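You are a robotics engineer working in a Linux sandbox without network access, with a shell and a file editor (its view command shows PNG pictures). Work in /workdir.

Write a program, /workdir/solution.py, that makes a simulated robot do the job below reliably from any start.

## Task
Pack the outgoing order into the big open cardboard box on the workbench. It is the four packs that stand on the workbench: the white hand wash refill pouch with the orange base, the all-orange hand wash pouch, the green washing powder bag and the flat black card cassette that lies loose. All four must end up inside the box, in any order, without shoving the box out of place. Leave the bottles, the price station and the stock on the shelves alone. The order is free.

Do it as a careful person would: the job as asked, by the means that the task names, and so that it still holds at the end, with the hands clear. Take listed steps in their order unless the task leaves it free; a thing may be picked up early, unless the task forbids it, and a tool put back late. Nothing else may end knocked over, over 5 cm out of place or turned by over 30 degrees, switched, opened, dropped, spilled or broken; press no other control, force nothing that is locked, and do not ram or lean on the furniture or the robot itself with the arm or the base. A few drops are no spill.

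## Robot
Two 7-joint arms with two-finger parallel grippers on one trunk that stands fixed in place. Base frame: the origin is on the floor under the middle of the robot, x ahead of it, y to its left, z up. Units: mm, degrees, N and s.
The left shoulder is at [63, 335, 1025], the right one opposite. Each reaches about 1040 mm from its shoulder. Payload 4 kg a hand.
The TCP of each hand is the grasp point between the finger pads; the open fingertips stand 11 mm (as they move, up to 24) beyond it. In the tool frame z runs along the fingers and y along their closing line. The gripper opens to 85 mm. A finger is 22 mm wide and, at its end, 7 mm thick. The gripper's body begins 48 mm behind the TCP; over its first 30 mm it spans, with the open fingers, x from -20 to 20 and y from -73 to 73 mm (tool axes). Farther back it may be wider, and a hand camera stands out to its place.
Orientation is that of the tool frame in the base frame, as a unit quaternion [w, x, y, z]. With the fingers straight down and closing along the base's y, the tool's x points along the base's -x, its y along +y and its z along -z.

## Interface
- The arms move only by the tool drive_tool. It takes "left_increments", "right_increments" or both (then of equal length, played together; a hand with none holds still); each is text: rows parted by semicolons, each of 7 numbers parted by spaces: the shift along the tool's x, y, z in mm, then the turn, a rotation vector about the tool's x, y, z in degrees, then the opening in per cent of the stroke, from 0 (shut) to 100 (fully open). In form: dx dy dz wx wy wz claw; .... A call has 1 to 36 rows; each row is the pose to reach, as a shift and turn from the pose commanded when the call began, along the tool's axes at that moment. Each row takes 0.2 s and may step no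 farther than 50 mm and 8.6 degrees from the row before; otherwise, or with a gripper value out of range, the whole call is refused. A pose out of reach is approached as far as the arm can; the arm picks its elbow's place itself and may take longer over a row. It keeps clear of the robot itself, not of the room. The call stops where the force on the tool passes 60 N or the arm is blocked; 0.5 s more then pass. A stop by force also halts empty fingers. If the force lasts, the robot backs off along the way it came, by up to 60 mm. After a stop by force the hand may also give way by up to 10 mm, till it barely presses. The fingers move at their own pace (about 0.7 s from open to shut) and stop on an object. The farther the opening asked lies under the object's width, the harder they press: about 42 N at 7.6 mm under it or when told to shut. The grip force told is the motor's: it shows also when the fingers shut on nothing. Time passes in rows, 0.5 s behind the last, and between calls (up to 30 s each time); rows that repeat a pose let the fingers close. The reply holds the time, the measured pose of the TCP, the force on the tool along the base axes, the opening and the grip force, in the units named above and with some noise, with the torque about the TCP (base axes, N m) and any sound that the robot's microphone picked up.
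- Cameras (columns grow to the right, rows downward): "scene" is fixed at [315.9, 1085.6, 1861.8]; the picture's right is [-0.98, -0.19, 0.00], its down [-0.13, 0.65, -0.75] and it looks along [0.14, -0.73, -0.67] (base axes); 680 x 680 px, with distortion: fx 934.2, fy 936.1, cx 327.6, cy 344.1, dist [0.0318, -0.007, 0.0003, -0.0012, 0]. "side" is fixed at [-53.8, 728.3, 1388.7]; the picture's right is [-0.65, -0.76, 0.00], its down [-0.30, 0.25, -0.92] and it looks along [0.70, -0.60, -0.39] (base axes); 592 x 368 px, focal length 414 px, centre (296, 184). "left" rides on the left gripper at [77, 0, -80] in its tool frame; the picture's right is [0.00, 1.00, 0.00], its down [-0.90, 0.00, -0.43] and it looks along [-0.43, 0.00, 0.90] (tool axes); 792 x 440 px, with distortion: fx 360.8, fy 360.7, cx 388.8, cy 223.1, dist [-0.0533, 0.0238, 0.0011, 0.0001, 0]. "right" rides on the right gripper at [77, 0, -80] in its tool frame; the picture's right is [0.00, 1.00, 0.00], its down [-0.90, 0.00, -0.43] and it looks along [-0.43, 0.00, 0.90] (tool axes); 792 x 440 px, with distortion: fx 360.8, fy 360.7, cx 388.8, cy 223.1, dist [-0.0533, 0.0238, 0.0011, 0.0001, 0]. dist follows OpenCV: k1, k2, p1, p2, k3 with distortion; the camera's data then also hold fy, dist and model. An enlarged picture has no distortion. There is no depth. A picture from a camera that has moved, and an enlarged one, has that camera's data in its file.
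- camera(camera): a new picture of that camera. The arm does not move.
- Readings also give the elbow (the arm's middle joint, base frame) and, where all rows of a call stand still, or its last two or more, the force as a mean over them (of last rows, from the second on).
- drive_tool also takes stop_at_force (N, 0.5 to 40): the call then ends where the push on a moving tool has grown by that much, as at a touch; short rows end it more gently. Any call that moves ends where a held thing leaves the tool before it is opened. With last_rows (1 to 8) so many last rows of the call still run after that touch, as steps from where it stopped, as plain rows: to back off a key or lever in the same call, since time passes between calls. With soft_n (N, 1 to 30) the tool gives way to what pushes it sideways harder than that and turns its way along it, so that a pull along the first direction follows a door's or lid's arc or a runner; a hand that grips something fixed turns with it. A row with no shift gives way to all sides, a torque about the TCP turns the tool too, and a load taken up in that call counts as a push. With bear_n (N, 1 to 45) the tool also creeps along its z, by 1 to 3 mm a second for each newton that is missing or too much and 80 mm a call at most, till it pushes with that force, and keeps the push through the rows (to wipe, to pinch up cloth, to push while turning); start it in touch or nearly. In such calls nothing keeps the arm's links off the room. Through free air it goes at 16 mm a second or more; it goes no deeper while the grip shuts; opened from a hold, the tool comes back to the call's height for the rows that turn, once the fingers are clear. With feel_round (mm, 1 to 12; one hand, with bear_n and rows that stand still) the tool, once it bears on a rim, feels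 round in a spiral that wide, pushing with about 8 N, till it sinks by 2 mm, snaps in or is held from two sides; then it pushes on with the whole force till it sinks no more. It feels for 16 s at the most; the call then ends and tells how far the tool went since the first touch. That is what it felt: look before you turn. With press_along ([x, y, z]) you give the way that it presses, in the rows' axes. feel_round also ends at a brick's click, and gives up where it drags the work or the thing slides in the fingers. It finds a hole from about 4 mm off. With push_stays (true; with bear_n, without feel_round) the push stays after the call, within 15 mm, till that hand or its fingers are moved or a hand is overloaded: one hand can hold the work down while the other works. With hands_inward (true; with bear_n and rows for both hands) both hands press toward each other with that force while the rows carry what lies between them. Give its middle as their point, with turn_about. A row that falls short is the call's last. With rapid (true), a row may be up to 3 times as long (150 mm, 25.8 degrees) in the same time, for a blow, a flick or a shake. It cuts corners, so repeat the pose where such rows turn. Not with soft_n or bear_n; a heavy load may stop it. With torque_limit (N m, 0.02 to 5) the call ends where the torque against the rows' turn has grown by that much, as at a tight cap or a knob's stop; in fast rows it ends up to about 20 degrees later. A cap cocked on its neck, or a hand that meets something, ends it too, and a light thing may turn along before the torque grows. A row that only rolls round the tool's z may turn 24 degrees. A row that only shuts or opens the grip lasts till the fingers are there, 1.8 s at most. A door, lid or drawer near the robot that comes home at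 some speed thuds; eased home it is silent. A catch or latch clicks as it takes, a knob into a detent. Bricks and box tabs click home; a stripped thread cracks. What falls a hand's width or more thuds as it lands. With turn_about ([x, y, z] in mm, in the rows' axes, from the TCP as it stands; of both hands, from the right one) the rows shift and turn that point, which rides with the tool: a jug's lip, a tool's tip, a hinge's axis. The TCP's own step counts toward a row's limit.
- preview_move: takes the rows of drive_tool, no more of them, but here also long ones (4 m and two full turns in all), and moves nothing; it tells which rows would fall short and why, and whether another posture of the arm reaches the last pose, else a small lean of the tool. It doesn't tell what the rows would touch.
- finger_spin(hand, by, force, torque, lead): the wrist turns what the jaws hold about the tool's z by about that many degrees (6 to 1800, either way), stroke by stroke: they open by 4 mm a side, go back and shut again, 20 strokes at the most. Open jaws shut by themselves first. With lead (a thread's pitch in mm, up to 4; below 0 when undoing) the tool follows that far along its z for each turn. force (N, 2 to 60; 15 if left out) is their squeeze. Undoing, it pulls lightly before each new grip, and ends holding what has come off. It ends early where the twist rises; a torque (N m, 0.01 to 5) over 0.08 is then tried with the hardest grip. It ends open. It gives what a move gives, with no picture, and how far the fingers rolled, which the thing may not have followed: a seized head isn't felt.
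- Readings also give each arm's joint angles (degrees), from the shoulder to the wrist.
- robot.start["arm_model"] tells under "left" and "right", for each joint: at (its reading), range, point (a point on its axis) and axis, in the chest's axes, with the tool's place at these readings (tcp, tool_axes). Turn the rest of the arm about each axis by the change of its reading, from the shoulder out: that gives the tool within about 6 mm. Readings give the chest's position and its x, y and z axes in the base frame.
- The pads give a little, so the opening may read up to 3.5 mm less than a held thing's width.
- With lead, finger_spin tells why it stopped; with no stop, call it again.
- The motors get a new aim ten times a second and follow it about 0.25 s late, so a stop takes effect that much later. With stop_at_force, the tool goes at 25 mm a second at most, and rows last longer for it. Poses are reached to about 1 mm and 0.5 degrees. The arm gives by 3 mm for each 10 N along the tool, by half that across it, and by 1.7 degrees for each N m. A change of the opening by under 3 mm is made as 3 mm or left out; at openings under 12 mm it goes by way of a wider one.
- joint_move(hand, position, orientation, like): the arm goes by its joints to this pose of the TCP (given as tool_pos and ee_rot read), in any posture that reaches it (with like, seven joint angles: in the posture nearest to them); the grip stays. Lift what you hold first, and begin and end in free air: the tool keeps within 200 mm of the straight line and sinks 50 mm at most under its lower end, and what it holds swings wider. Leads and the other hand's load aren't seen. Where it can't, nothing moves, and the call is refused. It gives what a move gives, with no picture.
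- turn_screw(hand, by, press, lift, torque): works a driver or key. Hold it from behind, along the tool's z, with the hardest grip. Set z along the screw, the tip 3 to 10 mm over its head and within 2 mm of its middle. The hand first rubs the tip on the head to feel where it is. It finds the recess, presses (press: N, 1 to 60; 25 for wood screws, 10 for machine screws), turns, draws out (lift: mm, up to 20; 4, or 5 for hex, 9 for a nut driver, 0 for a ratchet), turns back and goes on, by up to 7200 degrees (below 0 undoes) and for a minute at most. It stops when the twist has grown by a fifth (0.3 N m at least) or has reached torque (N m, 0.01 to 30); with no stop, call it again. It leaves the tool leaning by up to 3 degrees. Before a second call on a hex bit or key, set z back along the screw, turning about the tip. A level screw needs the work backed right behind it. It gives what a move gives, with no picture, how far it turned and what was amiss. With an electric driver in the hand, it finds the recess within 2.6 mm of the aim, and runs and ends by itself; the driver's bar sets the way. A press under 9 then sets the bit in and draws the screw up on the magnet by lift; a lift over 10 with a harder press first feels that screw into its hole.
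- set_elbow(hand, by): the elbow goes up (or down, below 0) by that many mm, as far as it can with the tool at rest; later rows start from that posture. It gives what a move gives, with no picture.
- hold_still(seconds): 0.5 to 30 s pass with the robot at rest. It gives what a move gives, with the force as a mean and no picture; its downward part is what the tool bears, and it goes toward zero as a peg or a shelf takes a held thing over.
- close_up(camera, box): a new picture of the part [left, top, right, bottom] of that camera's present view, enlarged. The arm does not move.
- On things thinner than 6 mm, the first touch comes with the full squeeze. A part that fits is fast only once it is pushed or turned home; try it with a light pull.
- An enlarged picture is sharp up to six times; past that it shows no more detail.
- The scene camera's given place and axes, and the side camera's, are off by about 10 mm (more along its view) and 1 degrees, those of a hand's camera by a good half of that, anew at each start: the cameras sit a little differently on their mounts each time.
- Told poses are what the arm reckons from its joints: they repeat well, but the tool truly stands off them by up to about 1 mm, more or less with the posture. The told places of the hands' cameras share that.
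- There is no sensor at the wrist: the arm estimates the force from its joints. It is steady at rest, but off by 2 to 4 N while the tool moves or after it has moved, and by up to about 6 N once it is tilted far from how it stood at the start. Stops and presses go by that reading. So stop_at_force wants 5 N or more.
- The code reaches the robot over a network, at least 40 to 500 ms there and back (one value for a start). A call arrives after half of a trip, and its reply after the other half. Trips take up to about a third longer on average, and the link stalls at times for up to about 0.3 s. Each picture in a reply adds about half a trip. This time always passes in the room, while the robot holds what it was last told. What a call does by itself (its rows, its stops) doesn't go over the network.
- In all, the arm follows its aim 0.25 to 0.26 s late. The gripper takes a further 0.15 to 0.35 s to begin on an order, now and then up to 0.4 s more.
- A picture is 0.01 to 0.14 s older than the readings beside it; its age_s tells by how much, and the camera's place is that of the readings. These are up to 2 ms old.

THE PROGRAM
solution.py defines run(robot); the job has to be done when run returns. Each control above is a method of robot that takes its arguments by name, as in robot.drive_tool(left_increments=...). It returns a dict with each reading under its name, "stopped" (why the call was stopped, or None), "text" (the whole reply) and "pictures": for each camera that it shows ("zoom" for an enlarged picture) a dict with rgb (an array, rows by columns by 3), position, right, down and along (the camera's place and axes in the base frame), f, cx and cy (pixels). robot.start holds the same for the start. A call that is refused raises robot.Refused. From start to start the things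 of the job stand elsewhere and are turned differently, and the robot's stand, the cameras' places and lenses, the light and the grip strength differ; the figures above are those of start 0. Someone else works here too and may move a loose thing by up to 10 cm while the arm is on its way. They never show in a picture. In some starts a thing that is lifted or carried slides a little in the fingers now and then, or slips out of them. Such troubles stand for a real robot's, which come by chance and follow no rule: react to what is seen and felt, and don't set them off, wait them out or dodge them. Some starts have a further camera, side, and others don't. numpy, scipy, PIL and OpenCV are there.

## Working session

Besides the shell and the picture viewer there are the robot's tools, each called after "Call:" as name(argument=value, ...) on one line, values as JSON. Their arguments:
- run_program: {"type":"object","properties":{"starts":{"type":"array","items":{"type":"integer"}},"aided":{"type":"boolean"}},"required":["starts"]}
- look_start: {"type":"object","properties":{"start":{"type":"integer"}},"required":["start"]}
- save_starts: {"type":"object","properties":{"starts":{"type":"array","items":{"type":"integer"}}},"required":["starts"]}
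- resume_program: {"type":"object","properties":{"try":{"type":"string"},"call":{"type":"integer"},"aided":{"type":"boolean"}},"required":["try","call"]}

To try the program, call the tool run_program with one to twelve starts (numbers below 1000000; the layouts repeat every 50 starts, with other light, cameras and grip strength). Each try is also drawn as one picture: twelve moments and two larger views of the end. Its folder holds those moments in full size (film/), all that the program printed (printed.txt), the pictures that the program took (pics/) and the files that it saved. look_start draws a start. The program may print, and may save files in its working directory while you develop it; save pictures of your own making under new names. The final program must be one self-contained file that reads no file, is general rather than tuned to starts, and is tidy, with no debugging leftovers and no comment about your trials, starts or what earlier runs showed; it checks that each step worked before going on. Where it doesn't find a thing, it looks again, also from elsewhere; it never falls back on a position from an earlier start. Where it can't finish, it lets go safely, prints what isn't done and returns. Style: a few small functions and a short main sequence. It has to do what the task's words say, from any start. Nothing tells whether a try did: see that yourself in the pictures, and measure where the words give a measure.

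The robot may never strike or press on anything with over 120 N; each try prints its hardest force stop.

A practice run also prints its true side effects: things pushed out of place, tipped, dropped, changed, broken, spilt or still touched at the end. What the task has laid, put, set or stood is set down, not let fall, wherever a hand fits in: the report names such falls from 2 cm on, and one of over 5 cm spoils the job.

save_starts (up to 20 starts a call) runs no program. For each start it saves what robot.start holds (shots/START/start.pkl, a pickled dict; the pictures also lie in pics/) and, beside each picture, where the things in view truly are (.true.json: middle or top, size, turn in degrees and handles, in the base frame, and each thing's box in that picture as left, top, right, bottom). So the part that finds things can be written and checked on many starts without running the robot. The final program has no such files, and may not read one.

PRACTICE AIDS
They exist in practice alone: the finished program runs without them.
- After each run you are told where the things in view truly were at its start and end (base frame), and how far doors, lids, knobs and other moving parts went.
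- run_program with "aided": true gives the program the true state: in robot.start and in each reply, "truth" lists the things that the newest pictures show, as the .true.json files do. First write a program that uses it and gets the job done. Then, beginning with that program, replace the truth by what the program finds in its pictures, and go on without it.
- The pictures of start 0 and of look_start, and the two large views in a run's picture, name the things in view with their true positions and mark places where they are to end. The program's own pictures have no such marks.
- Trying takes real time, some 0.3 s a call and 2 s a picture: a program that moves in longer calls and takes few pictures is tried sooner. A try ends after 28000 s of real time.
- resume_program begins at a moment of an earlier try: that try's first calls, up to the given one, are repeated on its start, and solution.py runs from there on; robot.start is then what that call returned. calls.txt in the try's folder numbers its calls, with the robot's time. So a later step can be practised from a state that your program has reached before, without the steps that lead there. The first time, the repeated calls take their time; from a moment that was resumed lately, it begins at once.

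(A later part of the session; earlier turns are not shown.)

```bash
cd /workdir/dev && cat p_see.py
```

```text
def ramp(value, none, full):
    return np.clip((value - none) / (full - none), 0, 1)


class Camera:
    """A hand camera, with the error of its mount and the look of the bench in its colours."""

    def __init__(self):
        self.offset, self.wood = np.zeros(6), np.zeros(3)


class View:
    def __init__(self, picture, camera):
        self.camera = camera
        self.position = np.array(picture["position"])
        self.axes = np.array([picture[k] for k in ("right", "down", "along")])
        self.lens = np.array([[picture["f"], 0, picture["cx"]], [0, picture["fy"], picture["cy"]], [0, 0, 1]])
        self.rgb = cv2.undistort(picture["rgb"], self.lens, np.array(picture["dist"]))
        v, u = np.indices(self.rgb.shape[:2])
        x, y = (u - picture["cx"]) / picture["f"], (v - picture["cy"]) / picture["fy"] - .2
        fingers = (y > 0) & (abs(x) > .31 + .3 * y) & (abs(x) < .47 + 1.25 * y)
        self.free = cv2.erode(np.uint8(self.rgb.any(2) & ~fingers), np.ones((9, 9)), borderValue=0)
        r, g, b = cv2.split(np.log(cv2.GaussianBlur(np.float32(self.rgb), (0, 0), 1) + 6))
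        self.tones = cv2.merge([r - b, g - (r + b) / 2, (r + g + b) / 3])

    def mount(self, offset):
        return self.position + offset[:3] @ self.axes, Rotation.from_rotvec(offset[3:], degrees=True).as_matrix().T @ self.axes

    def project(self, points):
        position, axes = self.mount(self.camera.offset)
        seen = np.float32(points - position) @ np.float32(self.lens @ axes).T
        return seen[..., :2] / np.maximum(seen[..., 2:], 1)

    def index(self, pixels):
        rows, columns = self.free.shape
        return np.clip(pixels[..., 1] + .5, 0, rows - 1).astype(int) * columns + np.clip(pixels[..., 0] + .5, 0, columns - 1).astype(int)

    def shows(self, thing, box):
        """The pixels in which a thing can appear: those in the box's mouth if it is packed, else the others."""
        if thing is box:
            return self.free.ravel()
        position, axes = self.mount(self.camera.offset)
        v, u = np.indices(self.free.shape)
        rays = np.dstack([u, v, np.ones_like(u)]) @ np.linalg.inv(self.lens).T @ axes
        depth = (position[2] - RIM) / np.maximum(-rays[..., 2:], 1e-3)
        x, y = turned(position[:2] + depth * rays[..., :2] - box.pose[:2], -box.pose[2])
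        mouth = (abs(x) < box.size[0] / 2) & (abs(y) < box.size[1] / 2) & (position[2] > RIM)
        return (self.free * (mouth == thing.packed)).ravel()

    @cached_property
    def evidence(self):
        """Pixel by pixel, blurred and sharp: the colours that the packs have, then the edges by their direction."""
        warm, green, light = np.moveaxis(self.tones - self.camera.wood, -1, 0)
        cool = ramp(warm, -.06, -.14) * ramp(warm, -.7, -.5)
        colours = {"white": cool * ramp(green, .02, -.01) * ramp(light, -1.2, -.7),
                   "green": cool * ramp(green, .01, .04),
                   "orange": ramp(warm, .1, .35),
                   "black": ramp(warm, -.05, -.2) * ramp(light - cv2.GaussianBlur(light, (0, 0), 12), 0, -.2),
                   "card": ramp(warm, -.2, -.08) * ramp(warm, .7, .4)}
        dx, dy = (cv2.Sobel(self.tones * np.float32([1, 2, 1.5]), -1, *order) / 8 for order in ((1, 0), (0, 1)))
        power = cv2.GaussianBlur((dx * dx + dy * dy).sum(2), (0, 0), 5) + .02 ** 2
        edges = [(dy * dy - dx * dx).sum(2) / power, -2 * (dx * dy).sum(2) / power]
        maps = np.float32(np.dstack([colours[name] for name in COLOURS] + edges) * self.free[..., None])
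        return [m.reshape(-1, maps.shape[2]) for m in (cv2.GaussianBlur(maps, (0, 0), 4), maps)]


def calibrate(views, cameras):
    """Finds how the hand cameras sit on their mounts, from the points that several views share."""
    sift, rays, marks = cv2.SIFT_create(2500, contrastThreshold=.02), [], []
    for view in views:
        points, described = sift.detectAndCompute(view.rgb, view.free)
        rays.append(unit(np.array([(*point.pt, 1) for point in points]) @ np.linalg.inv(view.lens).T))
        marks.append(described)
    pairs = np.array([(i, j, *rays[i][best.queryIdx], *rays[j][best.trainIdx]) for j in range(len(views)) for i in range(j)
                      for best, second in cv2.BFMatcher().knnMatch(marks[i], marks[j], k=2) if best.distance < .75 * second.distance])

    def meet(offsets, pairs):
        mounts = [view.mount(offsets.reshape(-1, 6)[cameras.index(view.camera)]) for view in views]
        positions, axes = (np.array(part) for part in zip(*mounts))
        i, j = pairs[:, :2].T.astype(int)
        a, b = (pairs[:, None, 2:5] @ axes[i])[:, 0], (pairs[:, None, 5:] @ axes[j])[:, 0]
        base, normal = positions[j] - positions[i], np.cross(a, b)
        depths = np.array([dot(np.cross(base, ray), normal) / (dot(normal, normal) + 1e-9) for ray in (b, a)])
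        usable = (depths.min(0) > 180) & (dot(normal, normal) > .01)
        return 360 * dot(base, unit(normal)) / (np.hypot(*depths) + 1e-9), positions[i, 2] + a[:, 2] * depths[0] - BENCH, usable

    spread = np.tile([5, 5, 5, .5, .5, .5], len(cameras))
    offsets, on_bench = 0 * spread, []
    miss, _, usable = meet(offsets, pairs)
    pairs = pairs[usable & (abs(miss) < 10)]

    def errors(offsets):
        miss, height, _ = meet(offsets, pairs)
        return np.r_[miss, height[on_bench] / 5, offsets / spread]

    for scale in (3, 1, .5):
        offsets = least_squares(errors, offsets, loss="cauchy", f_scale=scale, x_scale=spread).x
        on_bench = abs(meet(offsets, pairs)[1]) < 10
    bench = np.mgrid[480:900:10, -450:450:10, BENCH:BENCH + 1].reshape(3, -1).T
    for camera, offset in zip(cameras, offsets.reshape(-1, 6)):
        camera.offset = offset
        spots = [(view, view.index(view.project(bench))) for view in views if view.camera is camera]
        tones = np.vstack([view.tones.reshape(-1, 3)[at[view.free.flat[at] > 0]] for view, at in spots])
        camera.wood = np.median(tones[tones[:, 2] > np.median(tones[:, 2])], 0)


def ring(half_x, half_y, z, steps):
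    points = between(np.array([(half_x * x, half_y * y, z) for x, y in ((1, 1), (-1, 1), (-1, -1), (1, -1), (1, 1))]), steps)
    return np.vstack([points[-1], points])


def outline(thing):
    """Chains of points along a thing's edges, and spots on it by the colours that they may show."""
    w, t, h = thing.size
    top = FLOOR + h if thing.packed else BENCH + h
    if thing.name == "box":
        rims = [ring(w / 2 + out, t / 2 + out, RIM, 6) for out in (-1, 3, 7)]
        return rims, {"card": rims[1][1::2]}
    if not thing.soft:
        return [ring(45.5, 25, top, 4)], {"black": ring(w / 2 - 6, t / 2 - 6, top, 2)[1:], "white": ring(33, 8, top, 2)[1:]}
    side = np.array([(w / 2 - inset, 0, top - down) for down, inset in ((0, 0), (20, 1), (40, 3), (60, 6), (85, 9), (110, 12))])
    seam, brand, middle = ([(x * (w / 2 - 9 - down / 10), 0, top - down) for x in (-1, -.33, .33, 1)] for down in (7, 35, 110))
    base = [(x, y * (t / 2 - 8), top - h + 20) for x in (-20, 20) for y in (-1, 1)]
    spots = {"green": {"green": seam + brand + base, "green white": middle},
             "orange": {"orange": middle + base, "orange white": seam + brand},
             "white": {"white": seam + brand, "white orange": middle, "orange": base}}[thing.name]
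    return [np.linspace(side[0], side[0] * [-1, 1, 1], 13), side, side * [-1, 1, 1]], spots


def matcher(thing, views, box):
    """A function that tells how well the views agree with the thing standing at given poses."""
    chains, spots = outline(thing)
    points = np.vstack([*chains, *spots.values()])
    ends = np.cumsum([len(chain) for chain in chains])
    starts = np.setdiff1d(np.arange(ends[-1]), ends - 1)
    wanted = np.float32([[name in colours for name in COLOURS] for colours in spots for _ in spots[colours]])
    groups = np.float32([[(colours == group) / len(spots[group]) for group in spots] for colours in spots for _ in spots[colours]])
    masks = [view.shows(thing, box) for view in views]

    def match(poses, sharp):
        world = placed(points, poses)
        edges, colours, edges_seen, colours_seen = 0, 0, .15 * len(views), .15 * len(views)
        for view, mask in zip(views, masks):
            pixels, maps = view.project(world), view.evidence[sharp]
            step = pixels[:, starts + 1] - pixels[:, starts]
            dx, dy = step[..., 0], step[..., 1]
            edge, spot = view.index(pixels[:, starts] + step / 2), view.index(pixels[:, ends[-1]:])
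            along = (maps[edge, -2] * (dx * dx - dy * dy) + maps[edge, -1] * 2 * dx * dy) / (dx * dx + dy * dy + 4)
            edges, edges_seen = edges + (along * mask[edge]).mean(1), edges_seen + mask[edge].mean(1)
            colours, colours_seen = colours + dot(maps[spot, :-2], wanted) * mask[spot] @ groups, colours_seen + mask[spot] @ groups
        return (edges / edges_seen + .3) * (colours / colours_seen + .05).prod(1) ** (1 / len(spots))

    return match


def locate(thing, views, box, others, low, high):
    """The pose between the corners low and high that fits the views best, and how well it does."""
    match = matcher(thing, views, box)
    poses = np.mgrid[low[0]:high[0]:12, low[1]:high[1]:12, 0:180:(12 if thing.kg else 6)].reshape(3, -1).T.astype(float)
    poses = poses[clearance(np.insert(poses[:, None, :2], 2, BENCH, -1), 0, others) > 20]
    if not len(poses):
        return None, 0
    scores = np.concatenate([match(part, 0) for part in np.array_split(poses, len(poses) // 4000 + 1)])
    for count, spread in ((500, 5), (250, 4), (100, 3), (40, 2), (20, 1.5), (10, 1), (5, .5)):
        trials = poses[np.argsort(-scores)[:count], None] + spread * np.insert(RANDOM.standard_normal((5000 // count, 3)), 0, 0, 0)
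        scores = match(trials.reshape(-1, 3), 1).reshape(len(trials), -1)
        poses, scores = trials[np.arange(len(trials)), scores.argmax(1)], scores.max(1)
    return poses[scores.argmax()], scores.max()
```

```bash
cd /workdir/dev && cat p_plan.py
```

```text
def between(corners, steps):
    share = np.linspace(0, 1, steps + 1)[1:, None]
    legs = corners[..., :-1, None, :] * (1 - share) + corners[..., 1:, None, :] * share
    return legs.reshape(*corners.shape[:-2], -1, corners.shape[-1])


def at_level(pack, grasps, poses, level):
    centres, radii = pack_body(pack, grasps, poses)
    return poses + UP * (level - (centres[..., 2] - radii).min(-1))[:, None]


def eased(pack, poses, back, incline):
    out = bearing(pack.hand, poses)
    moved = poses + np.c_[-back[:, None] * heading(out), 0 * back, 0 * back, incline[:, None] * heading(out - poses[:, 3])]
    moved[:, :2] += sway(pack, poses) - sway(pack, moved)
    return moved


def transfer(pack, box, plans):
    """The tool's way: hover, grasp, lifted, high, over the box, nearly down, as low as the hand fits, the floor."""
    face, tilt, lean, along, back, incline, u, v, turn, pitch, lean_in, drop, back_in, incline_in = plans.T
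    out = bearing(pack.hand, pack.pose)
    az, tilt = out + face + wrap(pack.pose[2] - out - face, 180), np.clip(tilt, -15, 45)
    cos, sin = heading(tilt).T
    depth = np.minimum(DEPTH, 52 * cos - 20 * abs(sin)) if pack.soft else 6 + 0 * cos
    at = pack.pose[:2] + heading(az) * np.clip(along, -42, 42)[:, None] * (not pack.soft)
    grasp = np.c_[at, BENCH + pack.size[2] - depth, az, tilt, lean * heading(out - az)[:, 1] * pack.soft]
    spot = box.pose[:2] + np.c_[turned(np.c_[u, v], box.pose[2])]
    down = np.c_[spot, 0 * u, bearing(pack.hand, spot) + turn, tilt + pitch, lean_in * heading(-turn)[:, 1] * pack.soft]
    for pose in (grasp, down):
        pose[:, :2] -= sway(pack, pose)
    floor = at_level(pack, grasp, down, FLOOR)
    down = floor + np.maximum(drop, 0)[:, None] * UP
    high = at_level(pack, grasp, eased(pack, grasp, back, incline), RIM + 30)
    over = at_level(pack, grasp, eased(pack, down, back_in, incline_in), RIM + 30)
    lifted = eased(pack, grasp, back, 0 * back) + 40 * UP
    return np.stack([grasp + 85 * UP, grasp, lifted, high, over, down + 40 * UP, down, floor], 1)


def trouble(pack, box, others, reserved, plans):
    way = transfer(pack, box, plans)
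    poses = np.concatenate([way[:, :3], between(way[:, 2:4], 3), way[:, 3:5].mean(1, keepdims=True),
                            way[:, 4:5], between(way[:, 4:6], 3), way[:, 6:7]], 1)
    centres, radii, spare = arm_body(pack.hand, poses, pack.gap, pack.kg * (np.arange(12) > 1)[:, None])
    body, sizes = pack_body(pack, way[:, 1:2], poses[:, 1:])
    taking = clearance(body[:, :5], sizes, [box, *others])
    putting = np.minimum(clearance(body[:, 6:], sizes, [box, *others]).min(1), clearance(body[:, -1], sizes, reserved))
    outside = np.abs(turned(body[:, -1].mean(1) - [*box.pose[:2], 0], -box.pose[2])).T - np.array(box.size[:2]) / 2 + 45
    fall = body[:, -1, :, 2].mean(1) - pack_spheres(pack)[:, 2].mean() - (FLOOR - BENCH)
    swing = abs(poses[..., 4] - poses[:, :1, 4]).max(1) * pack.soft
    shallow = (way[:, 1, 2] + DEPTH - BENCH - pack.size[2]) * pack.soft
    terms = [(pack.kg * shallow / 9) ** 2, short(spare.min(1), 15, 0), 4 * np.maximum(-spare.min(1), 0), short(clearance(centres, radii, [box, *others]).min(1), 28, 8),
             short(taking.min(1) + np.maximum(15 - taking[:, 0], 0), 25, 8), short(putting, 28, 10), 5 * np.maximum(outside.max(1), 0),
             short(-abs(poses[..., 5]).max(1), -25, -45), short(-swing, 0, -15), short(-fall, 0, -42) + fall / 20,
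             ((way[:, [1, 6], 5] / [35, 11]) ** 2).sum(1) * pack.soft, ((plans[:, 1] - 15) / 45) ** 2,
             ((plans / [300, 1e9, 150, 100, 120, 60, 1e9, 1e9, 250, 150, 150, 100, 250, 60]) ** 2).sum(1)]
    return sum(terms)


SPREAD = np.array([50, 16, 15, 30, 40, 10, 45, 35, 25, 15, 15, 12, 35, 15])


def plan_one(pack, box, others, corner):
    cost = lambda plans: trouble(pack, box, others, [], plans) - plans[:, 6:8] @ corner / 150
    turns = wrap(box.pose[2] - bearing(pack.hand, box.pose) + np.array([0, 90]), 180)
    guesses = [[0, 20, 5, 0, 20, 5, *corner * [80, 50], turn, 0, 0, 0, 10, 10] for turn in turns]
    if not pack.soft:
        guesses.append([0, -10, 0, 42, 0, 0, 0, 0, 0, 65, 0, 0, 10, 5])
    tries = [minimise(cost, guess, SPREAD, 120, 9) for guess in guesses]
    pack.plan, _ = minimise(cost, min(tries, key=lambda found: found[1])[0], SPREAD / 4, 120, 12)
    return trouble(pack, box, others, [], pack.plan[None])[0]


def as_packed(pack, box):
    way = transfer(pack, box, pack.plan[None])[0]
    return replace(pack, pose=np.r_[pack_body(pack, way[1], way[6])[0].mean(0)[:2], way[6, 3]], packed=True)


def polish(order, packed, box):
    costs = []
    for k, pack in enumerate(order):
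        spots = [as_packed(p, box) for p in order]
        cost = lambda plans: trouble(pack, box, packed + spots[:k] + order[k + 1:], spots[k + 1:], plans)
        pack.plan, least = minimise(cost, pack.plan, SPREAD / 4, 120, 12)
        costs.append(least)
    return max(costs)


def draft(todo, packed, box, shuffle):
    """Gives each pack a corner of the box, and an order in which none is in another's way."""
    corners = np.array([(1, 1), (1, -1), (-1, 1), (-1, -1)])
    x, y = turned(corners * box.size[:2], box.pose[2])
    corners = corners[RANDOM.permutation(4) if shuffle else np.lexsort([-x, y < np.median(y)])]
    for pack in packed[:4 - len(todo)]:
        corners = np.delete(corners, np.argmax(corners @ turned(pack.pose[:2] - box.pose[:2], -box.pose[2])), 0)
    todo = sorted(todo, key=lambda pack: (pack.soft, pack.hand, -pack.pose[0]))
    corner, order = dict(zip(todo, corners)), []
    while todo:
        for pack in todo + todo[:1]:
            others = packed + [as_packed(p, box) for p in order] + [p for p in todo if p is not pack]
            if plan_one(pack, box, others, corner[pack]) < 10:
                break
        todo.remove(pack)
        order.append(pack)
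    return order


def schedule(todo, packed, box):
    """The packs in the order to take them, each with its plan."""
    best, least = todo, np.inf
    for attempt in range(10):
        order = [replace(pack) for pack in todo]
        if attempt or any(pack.plan is None for pack in order):
            order = draft(order, packed, box, attempt > 0)
        worst = polish(order, packed, box)
        if worst > 3:
            worst = polish(order, packed, box)
        if worst < least:
            best, least = order, worst
        if least < 3.5 + .4 * attempt:
            break
    return best, least


def aloft(pose):
    return pose + max(CLEAR - pose[2], 0) * UP


def viewpoint(hand, target, eye, things):
    """A pose that brings the hand's camera close to the eye point, looking at the target."""
    def cost(poses):
        centres, radii, spare = arm_body(hand, poses, 85)
        axes = tool_axes(poses)
        camera = poses[:, :3] + CAMERA_PLACE @ axes
        aim = unit(target - camera) - CAMERA_AIM @ axes
        return (short(spare, 20, 5) + short(clearance(centres, radii, things), 60, 40) + np.maximum(CLEAR - poses[:, 2], 0)
                + dot(camera - eye, camera - eye) / 50 ** 2 + dot(aim, aim) / .15 ** 2
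                + ((poses[:, 3] - bearing(hand, poses)) / 40) ** 2 + (poses[:, 5] / 25) ** 2)

    out = bearing(hand, target)
    return minimise(cost, [*eye[:2] - 50 * heading(out), eye[2] - 100, out, 30, 0], [60, 60, 40, 20, 15, 15], rounds=16)[0]
```

```bash
cd /workdir/dev && cat p_arm.py p_main.py
```

```text
class Arm:
    def __init__(self, robot, hand):
        self.robot, self.hand, self.reply, self.gap = robot, hand, robot.start, 85
        self.camera = Camera()
        self.mirror = np.array([1, SIDE[hand], 1, SIDE[hand], 1, SIDE[hand]])

    def read(self, name):
        return np.array(self.reply[f"{self.hand}_{name}"], float)

    @property
    def pose(self):
        at = self.read("tool_pos")
        az, lean, tilt = (Rotation.from_quat(np.roll(self.read("ee_rot"), -1)) * FLIP).as_euler("ZXY", degrees=True)
        rolled = bearing(self.hand, at) - SIDE[self.hand] * self.read("joint angles")[6]
        return np.array([*at, rolled + wrap(az - rolled), -tilt, lean])

    def drive(self, poses, **options):
        for first in range(0, len(poses), 36):
            part, here = poses[first:first + 36], self.pose
            back = attitude(here).inv()
            rows = np.c_[back.apply(part[:, :3] - here[:3]), (back * attitude(part)).as_rotvec(degrees=True)]
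            text = "; ".join(" ".join(f"{v:.2f}" for v in (*row, self.gap / .85)) for row in rows)
            self.reply = self.robot.drive_tool(**{f"{self.hand}_increments": text}, **options)
            if self.reply["stopped"] or length(self.pose[:3] - part[-1, :3]) > 12:
                return False
        return True

    def move(self, *corners, step=36.0, **options):
        way = np.vstack([self.pose, *corners])
        rows = np.maximum(np.linalg.norm(np.diff(way[:, :3], axis=0), axis=1) / step, np.abs(np.diff(way[:, 3:], axis=0)).sum(1) / 7.5)
        marks = np.r_[0, np.cumsum(rows + 1e-6)]
        at = np.linspace(0, marks[-1], int(marks[-1]) + 2)
        at = np.convolve(np.r_[0, 0, at, at[-1], at[-1]], np.ones(3) / 3, "valid")[1:]
        return self.drive(np.stack([np.interp(at, marks, way[:, k]) for k in range(6)], 1), **options)

    def travel(self, pose):
        """Goes to a pose in free air by the joints, which also brings the elbow back up."""
        self.rise()
        try:
            self.reply = self.robot.joint_move(hand=self.hand, position=pose[:3].tolist(), like=posture(self.hand, pose)[0].tolist(),
                                               orientation=np.roll(attitude(pose).as_quat(), 1).tolist())
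        except self.robot.Refused:
            self.move(pose)

    def settle(self, pose, force):
        """Goes down to a pose unless something is in the way; a stop that leaves the load as it was is tried again."""
        load = self.load()
        for _ in range(6):
            height = self.pose[2]
            if self.move(pose, step=8, stop_at_force=force):
                return True
            if load - self.load() > force - 2 or height - self.pose[2] < 4 or self.read("width") < .6:
                break
        return False

    def grip(self, gap):
        self.gap = gap
        return self.drive(self.pose[None])

    def look(self):
        return View(self.robot.camera(camera=self.hand)["pictures"][self.hand], self.camera)

    def load(self, seconds=0):
        if seconds:
            self.reply = self.robot.hold_still(seconds=seconds)
        return -self.read("force")[2]

    def holds(self, pack):
        low, high = (.6, 25) if pack.soft else (pack.size[1] - 6, pack.size[1] + 4)
        return low < self.read("width") < high

    def rise(self):
        pose = self.pose
        if pose[2] < CLEAR - 10:
            self.move(aloft(pose))


SURVEY = np.array([(500, 300, 1270, -80, 20, 28), (560, 170, 1340, -20, 45, 0), (690, 360, 1270, 0, 38, 0), (500, 450, 1320, 10, 38, 0)])
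SEEN, SURE = .38, .75


class Job:
    def __init__(self, robot):
        self.arms = {hand: Arm(robot, hand) for hand in SIDE}
        self.box = Thing("box", (362, 271, 240))
        self.packs = [Thing("cassette", (114, 74, 30), .2), Thing("green", (160, 78, 220), 1.05),
                      Thing("orange", (135, 74, 225), .75), Thing("white", (125, 72, 225), .75)]
        self.busy, self.blocked = None, []

    def known(self, but=None):
        return [thing for thing in (self.box, *self.packs) if thing.pose is not None and thing is not but]

    def use(self, hand):
        """Sends the other arm home, so that only one is over the bench."""
        if self.busy and self.busy.hand != hand:
            self.busy.travel(SURVEY[-1] * self.busy.mirror)
        self.busy = self.arms.get(hand)
        return self.busy

    def tour(self, jitter):
        views = []
        for hand in sorted(SIDE, key=lambda hand: self.arms[hand] is not self.busy):
            arm = self.use(hand)
            for pose in SURVEY:
                arm.travel(pose * arm.mirror + jitter * RANDOM.uniform(-1, 1, 6) * [40, 50, 20, 20, 6, 12])
                views.append(arm.look())
        return views

    def find(self, views):
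        """Places the box and the packs that are not in it; the surest match claims its spot first."""
        pose, score = locate(self.box, views, self.box, [], (400, -350), (1000, 350))
        self.box.pose = pose if score > .75 else self.box.pose
        missing = [pack for pack in self.packs if not pack.packed]
        for pack in missing:
            pack.pose = None
        fits = {}
        while missing and self.box.pose is not None:
            for pack in missing:
                if pack not in fits or any(np.linalg.norm(fits[pack][0][:2] - p.pose[:2]) < 110 for p in self.known() if p.kg):
                    fits[pack] = locate(pack, views, self.box, self.known(), (330, -720), (1000, 720))
            pack = max(missing, key=lambda pack: fits[pack][1])
            pack.pose = fits[pack][0] if fits[pack][1] > SEEN else None
            missing.remove(pack)

    def spot(self, pack, views):
        """Finds a pack near where it was thought to be; tells how far off that was, or None."""
        pose, score = locate(pack, views, self.box, self.known(pack), pack.pose[:2] - 115, pack.pose[:2] + 120)
        if score < (SURE if pack.soft else 2 * SURE):
            return None
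        shift = np.linalg.norm([*pose[:2] - pack.pose[:2], 2 * wrap(pose[2] - pack.pose[2], 180)])
        pack.pose = pose
        return shift

    def look_round(self, arm, target, aside, above):
        """Two views of a point, from above and from either side."""
        views = []
        for side in (1, -1):
            arm.travel(viewpoint(arm.hand, target, target + np.r_[side * aside, above], self.known()))
            views.append(arm.look())
        return views

    def inspect(self, arm, pack):
        top = np.r_[pack.pose[:2], BENCH + pack.size[2] - 30]
        for aside, above in ((110, 240), (170, 360)) if pack.soft else ((50, 450), (120, 450)):
            shift = self.spot(pack, self.look_round(arm, top, aside * heading(pack.pose[2] + 90), above))
            if shift is not None:
                return shift
        pack.pose = None
        return np.inf

    def take(self, arm, pack):
        if self.inspect(arm, pack) > 20:
            return False
        hover, grasp, _, high = self.way(pack)[:4]
        arm.travel(aloft(high))
        arm.gap = pack.gap
        if not arm.move(high, hover, step=6, stop_at_force=12):
            return False
        if pack.soft:
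            locate(pack, [arm.look()], self.box, self.known(pack), pack.pose[:2] - 115, pack.pose[:2] + 120)
        if not pack.soft:
            for height in (85, 26):
                arm.move(self.way(pack)[1] + height * UP, step=12, stop_at_force=10)
                shift = self.spot(pack, [arm.look()])
                if shift is None or shift > 12:
                    return False
            grasp = self.way(pack)[1]
            arm.move(grasp + 24 * UP)
        arm.move(grasp, step=6, stop_at_force=9)
        if arm.pose[2] > grasp[2] + 4:
            return False
        arm.grip(0)
        return arm.holds(pack)

    def way(self, pack):
        return transfer(pack, self.box, pack.plan[None])[0]

    def lower(self, arm, near, floor):
        """Goes down until something bears the pack; tells the load that the hand felt while it hung."""
        hanging = arm.load()
        if arm.settle(near, 9):
            hanging = (hanging + arm.load()) / 2
            arm.settle(floor - 8 * UP, 6)
        return hanging

    def let_go(self, arm, pack, hanging):
        """Opens and draws the fingers off. Film may cling to a pad: rocking, pushing past it and pinching anew strip it off."""
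        here = arm.pose
        arm.grip(pack.gap)
        for attempt in range(20):
            if not pack.soft or all(arm.move(here + rise * UP, step=8) and arm.load(.6) < hanging - 3 for rise in range(15, 90, 15)):
                return
            rocks = arm.pose + RANDOM.uniform(-1, 1, (30, 6)) * [0, 0, 0, 10, 15, 0]
            centres, radii, spare = arm_body(arm.hand, rocks, pack.gap)
            arm.move(*rocks[(spare > 0) & (clearance(centres, radii, self.known(pack)) > 5)][:attempt % 4], here, step=8, stop_at_force=20)
            arm.move(here - 16 * UP, step=6, stop_at_force=15)
            arm.move(here, step=6)
            arm.grip(0 if attempt % 2 else 75)
            arm.grip(pack.gap)
        raise Stuck(f"the {pack.name} pack clings to a finger")

    def carry(self, arm, pack):
        """Sets the pack down in the box, or back on the bench if the way is blocked."""
        _, grasp, lifted, high, over, near, down, floor = self.way(pack)
        passed = list(takewhile(lambda pose: arm.move(pose, step=28) and arm.holds(pack), (lifted, high, over)))
        if len(passed) == 3:
            hanging = self.lower(arm, near, floor)
            if arm.pose[2] < down[2] + (45 if pack.soft else 25):
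                self.let_go(arm, pack, hanging)
                arm.move(*[pose for pose in (near, over) if pose[2] > arm.pose[2]])
                pack.pose, pack.packed = as_packed(pack, self.box).pose, True
                return
            self.blocked.append(replace(as_packed(pack, self.box), size=(70, 60, 200)))
        if arm.holds(pack) and all(arm.move(pose, step=28) or arm.holds(pack) for pose in passed[:0:-1]):
            self.let_go(arm, pack, self.lower(arm, lifted, grasp))
        else:
            pack.pose = None

    def review(self, arm):
        """Looks into the box from two sides, to learn where it and the packs in it stand now."""
        views = self.look_round(arm, np.r_[self.box.pose[:2], RIM - 60], np.array([0, 70 * SIDE[arm.hand]]), 420)
        for thing in self.known():
            if thing.packed or thing is self.box:
                others = [pack for pack in self.known(thing) if pack.packed and thing.packed]
                pose, score = locate(thing, views, self.box, others, thing.pose[:2] - 60, thing.pose[:2] + 65)
                if score > SURE:
                    thing.pose = pose

    def work(self, start):
        views = [View(start["pictures"][hand], arm.camera) for hand, arm in self.arms.items()] + self.tour(0)
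        calibrate(views, [arm.camera for arm in self.arms.values()])
        self.find(views)
        searches = 0
        for _ in range(24):
            if len(self.known()) < 5 and searches < 4:
                searches += 1
                self.find(self.tour(1))
            packed = [pack for pack in self.packs if pack.packed]
            todo = [pack for pack in self.known() if pack.kg and not pack.packed]
            if not todo:
                if len(packed) == 4 or searches == 4:
                    return
                continue
            order, _ = schedule(todo, packed + self.blocked, self.box)
            self.packs = order + [pack for pack in self.packs if pack not in todo]
            pack = order[0]
            arm = self.use(pack.hand)
            if self.take(arm, pack):
                searches = 0
                self.carry(arm, pack)
            arm.grip(pack.gap)
            arm.rise()
            arm.grip(85)
            if pack.packed:
                self.review(arm)


class Stuck(Exception):
    pass


def run(robot):
    job = Job(robot)
    try:
        job.work(robot.start)
        job.use(None)
    except (Stuck, robot.Refused) as reason:
        print("Stopped:", reason)
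    for pack in job.packs:
        if not pack.packed:
            print(f"Not done: the {pack.name} pack is not in the box.")
```

```bash
cd /workdir/dev && cat devlog.py build.sh sm.py sh.sh ld.py
```

```text
import pickle, time, builtins, traceback
np.set_printoptions(precision=1, suppress=True, linewidth=200)
NAMES={'cassette':'card cassette','white':'hand wash refill pouch','orange':'sandal hand wash pouch','green':'washing powder bag','box':'open cardboard box'}
TRUTH={}; STATE={'n':0,'tag':'','t':0}
def log(*a):
    with open('log.txt','a') as f: builtins.print(*a,file=f)
def print(*a): log('PRINT',*a); builtins.print(*a)
def _look(self):
    r=self.robot.camera(camera=self.hand)
    for t in r.get('truth') or []: TRUTH[t['name']]=t
    p=dict(r['pictures'][self.hand]); p['rgb']=cv2.imencode('.png',p['rgb'])[1]; STATE['n']+=1
    import sys; tag=sys._getframe(1).f_code.co_name
    if tag=='look_round': tag=sys._getframe(2).f_code.co_name
    pickle.dump({'pic':p,'pose':self.pose,'hand':self.hand,'gap':self.gap,'truth':dict(TRUTH),'cam':(self.camera.offset,self.camera.wood),
                 'things':[(t.name,t.pose,t.packed) for t in (STATE['job'].box,*STATE['job'].packs)]},open(f"v{STATE['n']:03d}_{tag}.pkl",'wb'))
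    return View(r['pictures'][self.hand],self.camera)
Arm.look=_look
_locate=locate
def locate(thing,views,*a,**k):
    p,s=_locate(thing,views,*a,**k); t=TRUTH.get(NAMES[thing.name]); e=''
    if t and p is not None: e=f"err {np.array([*turned(p[:2]-t['centre'][:2],-p[2]),wrap(p[2]-t.get('yaw',np.nan),180)])} z{t['centre'][2]:.0f}"
    log(f"  loc v{STATE['n']} {thing.name}{' IN' if thing.packed else ''} n={len(views)} {p} s={s:.2f} was {thing.pose} {e}"); return p,s
locate=locate
def swivel(a):
    p=a.pose; reach=p[:3]-WRIST*tool_axes(p)[2]-shoulder(a.hand); out=unit(reach); ac=unit(np.cross([0,0,1],out)); e=a.read('elbow')-shoulder(a.hand)
    return np.degrees(np.arctan2(e@ac,e@np.cross(out,ac)))
_drive=Arm.drive
def _d(self,poses,**o):
    ok=_drive(self,poses,**o); import sys; fr=sys._getframe(1)
    while fr.f_code.co_name in('move','grip','settle','<lambda>','<genexpr>','drive'): fr=fr.f_back
    f=fr.f_code.co_name
    err=self.pose-poses[-1]; x=''
    for t in self.reply.get('truth') or []: TRUTH[t['name']]=t
    if f in('carry','lower','let_go') and STATE.get('pack') and TRUTH:
        c=np.array(TRUTH[NAMES[STATE['pack']]]['centre']); b=TRUTH[NAMES['box']]
        x=f" uvz={np.r_[turned(c[:2]-self.pose[:2],-self.pose[3]),c[2]-self.pose[2]].round().astype(int)} box={b['centre'][:2]}{b.get('yaw')}"
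    if 1:
        log(f"    {f} t={self.reply['time_s']:.0f} {self.hand[0]} {self.pose} err={err[:3]}{'' if np.abs(err[3:]).max()<2 else err[3:]} F={self.read('force')} w={self.read('width')} j={self.read('joint angles').round().astype(int)} sw={swivel(self):.0f}{x} {'' if ok else 'STOP '+(self.reply['stopped'] or '           short')[11:70]}")
    return ok
Arm.drive=_d
_travel=Arm.travel
def _t(self,pose):
    _travel(self,pose); err=self.pose-pose
    log(f"    travel t={self.reply['time_s']:.0f} {self.hand[0]} {self.pose} err={err[:3]} j={self.read('joint angles').round().astype(int)} sw={swivel(self):.0f} {'STOP '+self.reply['stopped'] if self.reply['stopped'] else ''}")
Arm.travel=_t
_schedule=schedule
def schedule(*a):
    t=time.process_time(); o,c=_schedule(*a); log(f'PLAN {c:.1f} {time.process_time()-t:.0f}s',[p.name for p in o],o[0].plan.round()); return o,c
for _n in ('take','carry','let_go','tour'):
    def _w(f,n):
        def g(self,*a,**k):
            if n!='tour': STATE['pack']=a[1].name
            r=f(self,*a,**k)
            if n=='take' and r: log('WAY',*[w.round().astype(int) for w in self.way(a[1])[[1,4,6,7]]],'gf',a[0].read('gripper_force'))
            if n!='tour': log(f'{n.upper()} {a[1].name} -> {r if n!="carry" else a[1].packed}')
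            else: log('TOUR')
            return r
        return g
    setattr(Job,_n,_w(getattr(Job,_n),_n))
_init=Job.__init__
def _i(self,robot):
    _init(self,robot); STATE['job']=self
    for t in robot.start.get('truth') or []: TRUTH[t['name']]=t
    pickle.dump({h:robot.start['pictures'][h]|{'rgb':cv2.imencode('.png',robot.start['pictures'][h]['rgb'])[1]} for h in SIDE},open('v000_start.pkl','wb'))
Job.__init__=_i
_run=run
def run(robot):
    try: _run(robot)
    except Exception: log('CRASH',traceback.format_exc())
    log('END',[(p.name,p.pose) for p in STATE['job'].known()])
cd /workdir/dev; cat p_geom.py p_see.py p_plan.py p_arm.py p_main.py $1 > ../solution.py; python -c "import ast;ast.parse(open('/workdir/solution.py').read())"; wc -l ../solution.py
import sys,re,glob
import numpy as np
def nums(s): return np.array(re.findall(r'-?\d+\.?\d*|nan',s),float)
for run in sys.argv[1:]:
  for d in sorted(glob.glob(f'/workdir/runs/{run}*'),key=lambda d:(d.split('_')[0],int(d.split('start')[1]))):
    nlg=0; out=[]; maxsw=0; ins={}
    for l in open(d+'/log.txt'):
        l=l.rstrip()
        m=re.search(r'sw=(-?\d+)',l)
        if m: maxsw=max(maxsw,abs(float(m[1])))
        if l.startswith('  loc'):
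            m=re.match(r'  loc v(\d+) (\w+)( IN)? n=(\d+) (\[[^\]]*\]) s=(\S+) was (None|\[[^\]]*\]) ?(err (\[[^\]]*\]))?',l)
            e=nums(m[9]) if m[9] else np.zeros(3); n=int(m[4]); s=float(m[6]); big=np.nanmax(np.abs(e))
            if m[3]: ins.setdefault(m[2][0],[]).append(f'{s:.1f}/{np.hypot(*e[:2]):.0f}')
            elif n<3 and m[2]!='box': out.append(f'{m[2][0].upper() if n==2 else m[2][0]}{s:.1f}'+(f'!v{m[1]}{e.round().tolist()}' if big>6 else ''))
            elif n>2 and (s<.6 or big>9) and not (m[2] in('white','orange') and big>60 and s>.5): out.append(f'S:{m[2]}{s:.2f}{e.round().tolist()}')
            elif n==2 and big>7: out.append(f'box{s:.1f}{e.round().tolist()}')
        elif l.startswith('PLAN'):
            c=float(l.split()[1]); 
            if c>4: out.append('P'+'/'.join(l.split()[1:3]))
        elif l.startswith(('TAKE','LOWER','LET_GO','CARRY')):
            if l.endswith('False'): out.append(l.replace(' -> False','✗'))
            elif l.startswith('CARRY'): out.append('✓')
            elif l.startswith('LET_GO'):
                if nlg>6: out.append(f'SNAG{nlg}')
                nlg=0
        elif l.lstrip().startswith('let_go'): nlg+=1
        elif l.startswith('TOUR'): out.append('T')
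        elif l.startswith(('PRINT','CRASH','Trace','  File','Value','Type','Index','Attr')): out.append(l[:150])
        elif 'STOP' in l and not l.lstrip().startswith(('lower',)):
            out.append('STOP@'+l.split()[0]+l.split()[1]+('(slip)' if 'held' in l or 'left the' in l else ''))
        elif l.lstrip().startswith(('carry','take','travel','rise')):
            e=nums(re.search(r'err=(\[[^\]]*\])',l)[1])
            if np.abs(e).max()>5: out.append('short@'+l.split()[0]+l.split()[1]+str(e.round().tolist()))
    print(d.split('/')[-1],' '.join(out),f'sw{maxsw:.0f}',' '.join(k+':'+','.join(v) for k,v in ins.items()))
# usage: sh.sh run start from to  (robot seconds)
python - "$@" <<'P'
import sys,re
r,s,a,b=sys.argv[1:5]; t=0
for l in open(f'/workdir/runs/{r}_start{s}/log.txt'):
    m=re.search(r' t=(\d+)',l)
    if m: t=int(m[1])
    if int(a)<=t<=int(b):
        l=re.sub(r'j=\[[^\]]*\] ','',l); l=re.sub(r'err=\[([^\]]*)\]',lambda m:m[0] if max(abs(float(v)) for v in m[1].split())>2.5 else '',l)
        l=re.sub(r'\((left|right) hand\): the force on the tool changed.*','F',l)
        print(re.sub(r' +',' ',l.rstrip())[:190])
P
from common import *
import time,sys
for f in ('p_geom','p_plan','p_see'): exec(open(f'/workdir/dev/{f}.py').read())
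def things():
    return {t.name:t for t in [Thing('box',(362,271,240)),Thing('cassette',(114,74,30),.2),Thing('green',(160,78,220),1.05),Thing('white',(125,72,225),.75),Thing('orange',(135,74,225),.75)]}
def survey(d):
    cams={h:Camera() for h in SIDE}; rs=[rec(f'{d}/sv_{h}_{k}.pkl') for h in SIDE for k in range(4)]
    views=[View(r['pic'],cams[r['hand']]) for r in rs]; key='/workdir/dev/out/cam_'+d.split('/')[-1]+'.pkl'
    if os.path.exists(key):
        for c,v in zip(cams.values(),pickle.load(open(key,'rb'))): c.offset,c.wood=v
    else:
        calibrate(views,list(cams.values())); pickle.dump([(c.offset,c.wood) for c in cams.values()],open(key,'wb'))
    return cams,views,rs[-1]
def perr(p,t):
    u,v=turned(p[:2]-t[:2],-t[2]); return np.array([u,v,wrap(p[2]-t[2],180)])
def things_true(st):
    d,T=load(st); th=things()
    for n,t in th.items():
        r=T[NAMES[n]]; t.pose=np.array([*r['centre'][:2],r.get('yaw',0)],float)
    return [th[n] for n in ('box','cassette','green','white','orange')]
def full(d):
    """cameras and first-tour views of a full run, with true things"""
    cams={h:Camera() for h in SIDE}; st=pickle.load(open(d+'/v000_start.pkl','rb'))
    rs=[rec(f) for f in sorted(glob.glob(d+'/v*_tour.pkl'))[:8]]
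    views=[View(st[h]|{'rgb':cv2.imdecode(st[h]['rgb'],1)},cams[h]) for h in SIDE]+[View(r['pic'],cams[r['hand']]) for r in rs]
    key='/workdir/dev/out/cam2_'+d.split('/')[-1]+'.pkl'
    if os.path.exists(key):
        for c,v in zip(cams.values(),pickle.load(open(key,'rb'))): c.__dict__.update(v)
    else:
        calibrate(views,list(cams.values())); pickle.dump([c.__dict__ for c in cams.values()],open(key,'wb'))
    T=things()
    for n,t in T.items(): t.pose=tp(rs[-1],n)
    return cams,views,T
def fulls(*runs): return sorted(os.path.dirname(f) for r in runs for f in glob.glob(f'/workdir/runs/{r}*/v008_tour.pkl'))
```

Call:
run_program(starts=[10,11,12,13,18,35], aided=true)

```text
start 10: the program ran to its end; ended at 383 s after 152 calls; force stops 0; side effects: none; picture: runs/051_start10/film.png
truly, at the start (base frame, mm): card cassette middle [548.0, 404.0, 775.0], turned 56.0 degrees; open cardboard box middle [637.0, -49.0, 880.0], turned 47.0 degrees; sandal hand wash pouch middle [519.0, -548.0, 872.0], turned 54.0 degrees; washing powder bag middle [849.0, 420.0, 870.0], turned -89.0 degrees; hand wash refill pouch middle [820.0, -414.0, 872.0], turned 104.0 degrees
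truly, at the end (base frame, mm): card cassette middle [727.0, -14.0, 781.0], turned -17.0 degrees; open cardboard box middle [637.0, -49.0, 880.0], turned 47.0 degrees; sandal hand wash pouch middle [504.0, -58.0, 878.0]; washing powder bag middle [607.0, -9.0, 875.0]; hand wash refill pouch middle [631.0, -138.0, 877.0]
truly, parts that move: left workbench drawer slides from 0 (shut) to 475 (open) mm: 0 at the start, 0 to 0 on the way, 0 at the end; middle workbench drawer slides from 0 (shut) to 475 (open) mm: 0 at the start, 0 to 0 on the way, 0 at the end; price station power key slides from 0 (shut) to 2 (open) mm: -0 at the start, -0 to -0 on the way, -0 at the end; price station lid turns from 0 (shut) to 92 (open) degrees: -0 at the start, -0 to -0 on the way, -0 at the end; price station print key slides from 0 (shut) to 2 (open) mm: -0 at the start, -0 to -0 on the way, -0 at the end; right workbench drawer slides from 0 (shut) to 475 (open) mm: 0 at the start, 0 to 0 on the way, 0 at the end

start 11: the program ran to its end; ended at 363 s after 147 calls; force stops 0; side effects: none; picture: runs/051_start11/film.png
truly, at the start (base frame, mm): card cassette middle [495.0, 254.0, 775.0], turned -106.0 degrees; open cardboard box middle [790.0, -15.0, 880.0], turned -11.0 degrees; sandal hand wash pouch middle [563.0, -397.0, 872.0], turned 158.0 degrees; washing powder bag middle [712.0, 386.0, 870.0], turned 76.0 degrees; hand wash refill pouch middle [782.0, -390.0, 872.0], turned -116.0 degrees
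truly, at the end (base frame, mm): card cassette middle [883.0, 11.0, 781.0], turned 167.0 degrees; open cardboard box middle [791.0, -15.0, 880.0], turned -11.0 degrees; sandal hand wash pouch middle [677.0, -42.0, 878.0]; washing powder bag middle [698.0, 70.0, 875.0]; hand wash refill pouch middle [821.0, -59.0, 877.0]
truly, parts that move: price station power key slides from 0 (shut) to 2 (open) mm: -0 at the start, -0 to -0 on the way, -0 at the end; price station lid turns from 0 (shut) to 92 (open) degrees: -0 at the start, -0 to -0 on the way, -0 at the end; price station print key slides from 0 (shut) to 2 (open) mm: -0 at the start, -0 to -0 on the way, -0 at the end

start 12: the program ran to its end; ended at 432 s after 145 calls; force stops 0; side effects: none; picture: runs/051_start12/film.png
truly, at the start (base frame, mm): card cassette middle [518.0, 485.0, 775.0], turned -58.0 degrees; open cardboard box middle [616.0, 9.0, 880.0], turned -90.0 degrees; sandal hand wash pouch middle [539.0, -466.0, 872.0], turned 65.0 degrees; washing powder bag middle [672.0, 420.0, 870.0], turned -93.0 degrees; hand wash refill pouch middle [762.0, -338.0, 872.0], turned -85.0 degrees
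truly, at the end (base frame, mm): card cassette middle [658.0, 104.0, 781.0], turned 34.0 degrees; open cardboard box middle [616.0, 9.0, 880.0], turned -90.0 degrees; sandal hand wash pouch middle [549.0, -66.0, 878.0]; washing powder bag middle [573.0, 29.0, 875.0]; hand wash refill pouch middle [684.0, -98.0, 877.0]
truly, parts that move: price station power key slides from 0 (shut) to 2 (open) mm: -0 at the start, -0 to -0 on the way, -0 at the end; price station lid turns from 0 (shut) to 92 (open) degrees: -0 at the start, -0 to -0 on the way, -0 at the end; left workbench drawer slides from 0 (shut) to 475 (open) mm: 0 at the start, 0 to 0 on the way, 0 at the end; middle workbench drawer slides from 0 (shut) to 475 (open) mm: 0 at the start, 0 to 0 on the way, 0 at the end; price station print key slides from 0 (shut) to 2 (open) mm: -0 at the start, -0 to -0 on the way, -0 at the end; right workbench drawer slides from 0 (shut) to 475 (open) mm: 0 at the start, 0 to 0 on the way, 0 at the end

start 13: the program ran to its end; ended at 356 s after 148 calls; force stops 0; side effects: none; picture: runs/051_start13/film.png
truly, at the start (base frame, mm): card cassette middle [485.0, 456.0, 775.0], turned 177.0 degrees; open cardboard box middle [587.0, 94.0, 880.0], turned 22.0 degrees; sandal hand wash pouch middle [629.0, -208.0, 872.0], turned -173.0 degrees; washing powder bag middle [668.0, 438.0, 870.0], turned -124.0 degrees; hand wash refill pouch middle [509.0, -402.0, 872.0], turned 119.0 degrees
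truly, at the end (base frame, mm): card cassette middle [640.0, 166.0, 781.0], turned 157.0 degrees; open cardboard box middle [587.0, 94.0, 880.0], turned 22.0 degrees; sandal hand wash pouch middle [631.0, 67.0, 877.0]; washing powder bag middle [476.0, 114.0, 875.0]; hand wash refill pouch middle [514.0, 29.0, 877.0]
truly, parts that move: price station power key slides from 0 (shut) to 2 (open) mm: -0 at the start, -0 to -0 on the way, -0 at the end; left workbench drawer slides from 0 (shut) to 475 (open) mm: 0 at the start, 0 to 0 on the way, 0 at the end; middle workbench drawer slides from 0 (shut) to 475 (open) mm: 0 at the start, 0 to 0 on the way, 0 at the end; right workbench drawer slides from 0 (shut) to 475 (open) mm: 0 at the start, 0 to 0 on the way, 0 at the end; price station print key slides from 0 (shut) to 2 (open) mm: -0 at the start, -0 to -0 on the way, -0 at the end; price station lid turns from 0 (shut) to 92 (open) degrees: -0 at the start, -0 to -0 on the way, -0 at the end

start 18: the program ran to its end; ended at 442 s after 146 calls; force stops 0; side effects: none; picture: runs/051_start18/film.png
truly, at the start (base frame, mm): card cassette middle [586.0, 405.0, 775.0], turned 87.0 degrees; open cardboard box middle [852.0, 48.0, 880.0], turned 145.0 degrees; sandal hand wash pouch middle [488.0, -154.0, 872.0], turned -94.0 degrees; washing powder bag middle [804.0, 363.0, 870.0], turned -5.0 degrees; hand wash refill pouch middle [672.0, -381.0, 872.0], turned -10.0 degrees
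truly, at the end (base frame, mm): card cassette middle [947.0, 67.0, 781.0], turned -19.0 degrees; open cardboard box middle [852.0, 48.0, 880.0], turned 145.0 degrees; sandal hand wash pouch middle [830.0, 8.0, 879.0]; washing powder bag middle [813.0, 167.0, 875.0]; hand wash refill pouch middle [754.0, 75.0, 877.0]
truly, parts that move: price station power key slides from 0 (shut) to 2 (open) mm: -0 at the start, -0 to -0 on the way, -0 at the end; price station lid turns from 0 (shut) to 92 (open) degrees: -0 at the start, -0 to -0 on the way, -0 at the end; price station print key slides from 0 (shut) to 2 (open) mm: -0 at the start, -0 to -0 on the way, -0 at the end

start 35: the program ran to its end; ended at 399 s after 146 calls; force stops 0; side effects: none; picture: runs/051_start35/film.png
truly, at the start (base frame, mm): card cassette middle [757.0, 335.0, 775.0], turned 99.0 degrees; open cardboard box middle [857.0, 99.0, 880.0], turned 0.0 degrees; sandal hand wash pouch middle [544.0, -563.0, 872.0], turned 45.0 degrees; washing powder bag middle [868.0, 515.0, 870.0], turned 165.0 degrees; hand wash refill pouch middle [826.0, -335.0, 872.0], turned 174.0 degrees
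truly, at the end (base frame, mm): card cassette middle [926.0, 60.0, 781.0], turned 163.0 degrees; open cardboard box middle [857.0, 99.0, 880.0], turned 0.0 degrees; sandal hand wash pouch middle [748.0, 85.0, 878.0]; washing powder bag middle [809.0, 192.0, 875.0]; hand wash refill pouch middle [794.0, 28.0, 877.0]
truly, parts that move: price station power key slides from 0 (shut) to 2 (open) mm: -0 at the start, -0 to -0 on the way, -0 at the end; price station lid turns from 0 (shut) to 92 (open) degrees: -0 at the start, -0 to -0 on the way, -0 at the end; price station print key slides from 0 (shut) to 2 (open) mm: -0 at the start, -0 to -0 on the way, -0 at the end
```

```bash
cd /workdir/dev && python sm.py 051
```

```text
051_start10 T C3.5 c3.7 c2.5 ✓ G1.9 g2.7 SNAG12 ✓ W1.1 w1.1 ✓ O2.4 o1.1 ✓ sw19 c:3.1/0,2.7/0,2.7/2,2.8/2 g:0.3/22,0.5/32,0.5/34 w:1.2/4,1.2/4 o:1.6/3
051_start11 T C3.7 c3.9 c3.2 ✓ G1.6 g2.1 ✓ W1.2 w1.1!v22[-16.0, 3.0, -3.0] ✓ O2.7 o0.9!v27[29.0, -10.0, -5.0] ✓ sw26 c:3.3/1,3.3/2,2.8/3,2.8/2 g:0.9/1,1.5/1,1.5/2 w:1.1/3,1.1/3 o:1.0/17
051_start12 T C3.7 c4.0 c3.0 ✓ G2.0 g1.8 ✓ W1.6 w1.5 ✓ O2.1 o1.2!v27[-54.0, 1.0, -2.0] ✓ sw23 c:3.2/2,3.0/2,2.6/3,2.7/3 g:0.8/0,0.8/3,0.8/3 w:1.0/62,1.0/62 o:1.3/79
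051_start13 T C3.2 c3.0 c2.2!v12[6.0, -0.0, -0.0] ✓ G2.1 g1.8 ✓ O2.3 o0.9!v22[72.0, 91.0, 56.0] ✓ W1.7 w1.5!v27[48.0, -2.0, 1.0] ✓ sw11 c:2.9/1,2.8/1,3.6/1,3.5/1 g:0.8/2,1.0/40,1.1/3 o:1.4/1,1.5/1 w:1.2/5
051_start18 T S:white0.55[-2.0, -0.0, -2.0] P5.2/18s C3.6 c3.7 c3.1 ✓ P5.2/14s G1.5 g2.0!v17[-141.0, 17.0, 58.0] ✓ P4.7/7s W1.0 w0.7 ✓ P5.0/3s O1.9 o1.0!v27[-31.0, 8.0, -4.0] ✓ sw33 c:3.0/3,3.0/2,2.6/3,2.5/5 g:1.6/2,2.0/5,1.9/5 w:1.1/2,1.0/3 o:1.3/23
051_start35 T P6.3/27s C3.9 c4.4 c3.3 ✓ P5.7/16s G2.0 g2.4 ✓ P5.4/10s W1.1 w0.9!v22[22.0, 2.0, -6.0] ✓ P5.3/5s O2.4 o1.9 ✓ sw21 c:3.8/1,3.7/1,3.4/2,3.4/2 g:1.1/4,1.7/9,1.6/8 w:1.1/2,1.1/3 o:1.4/3
```

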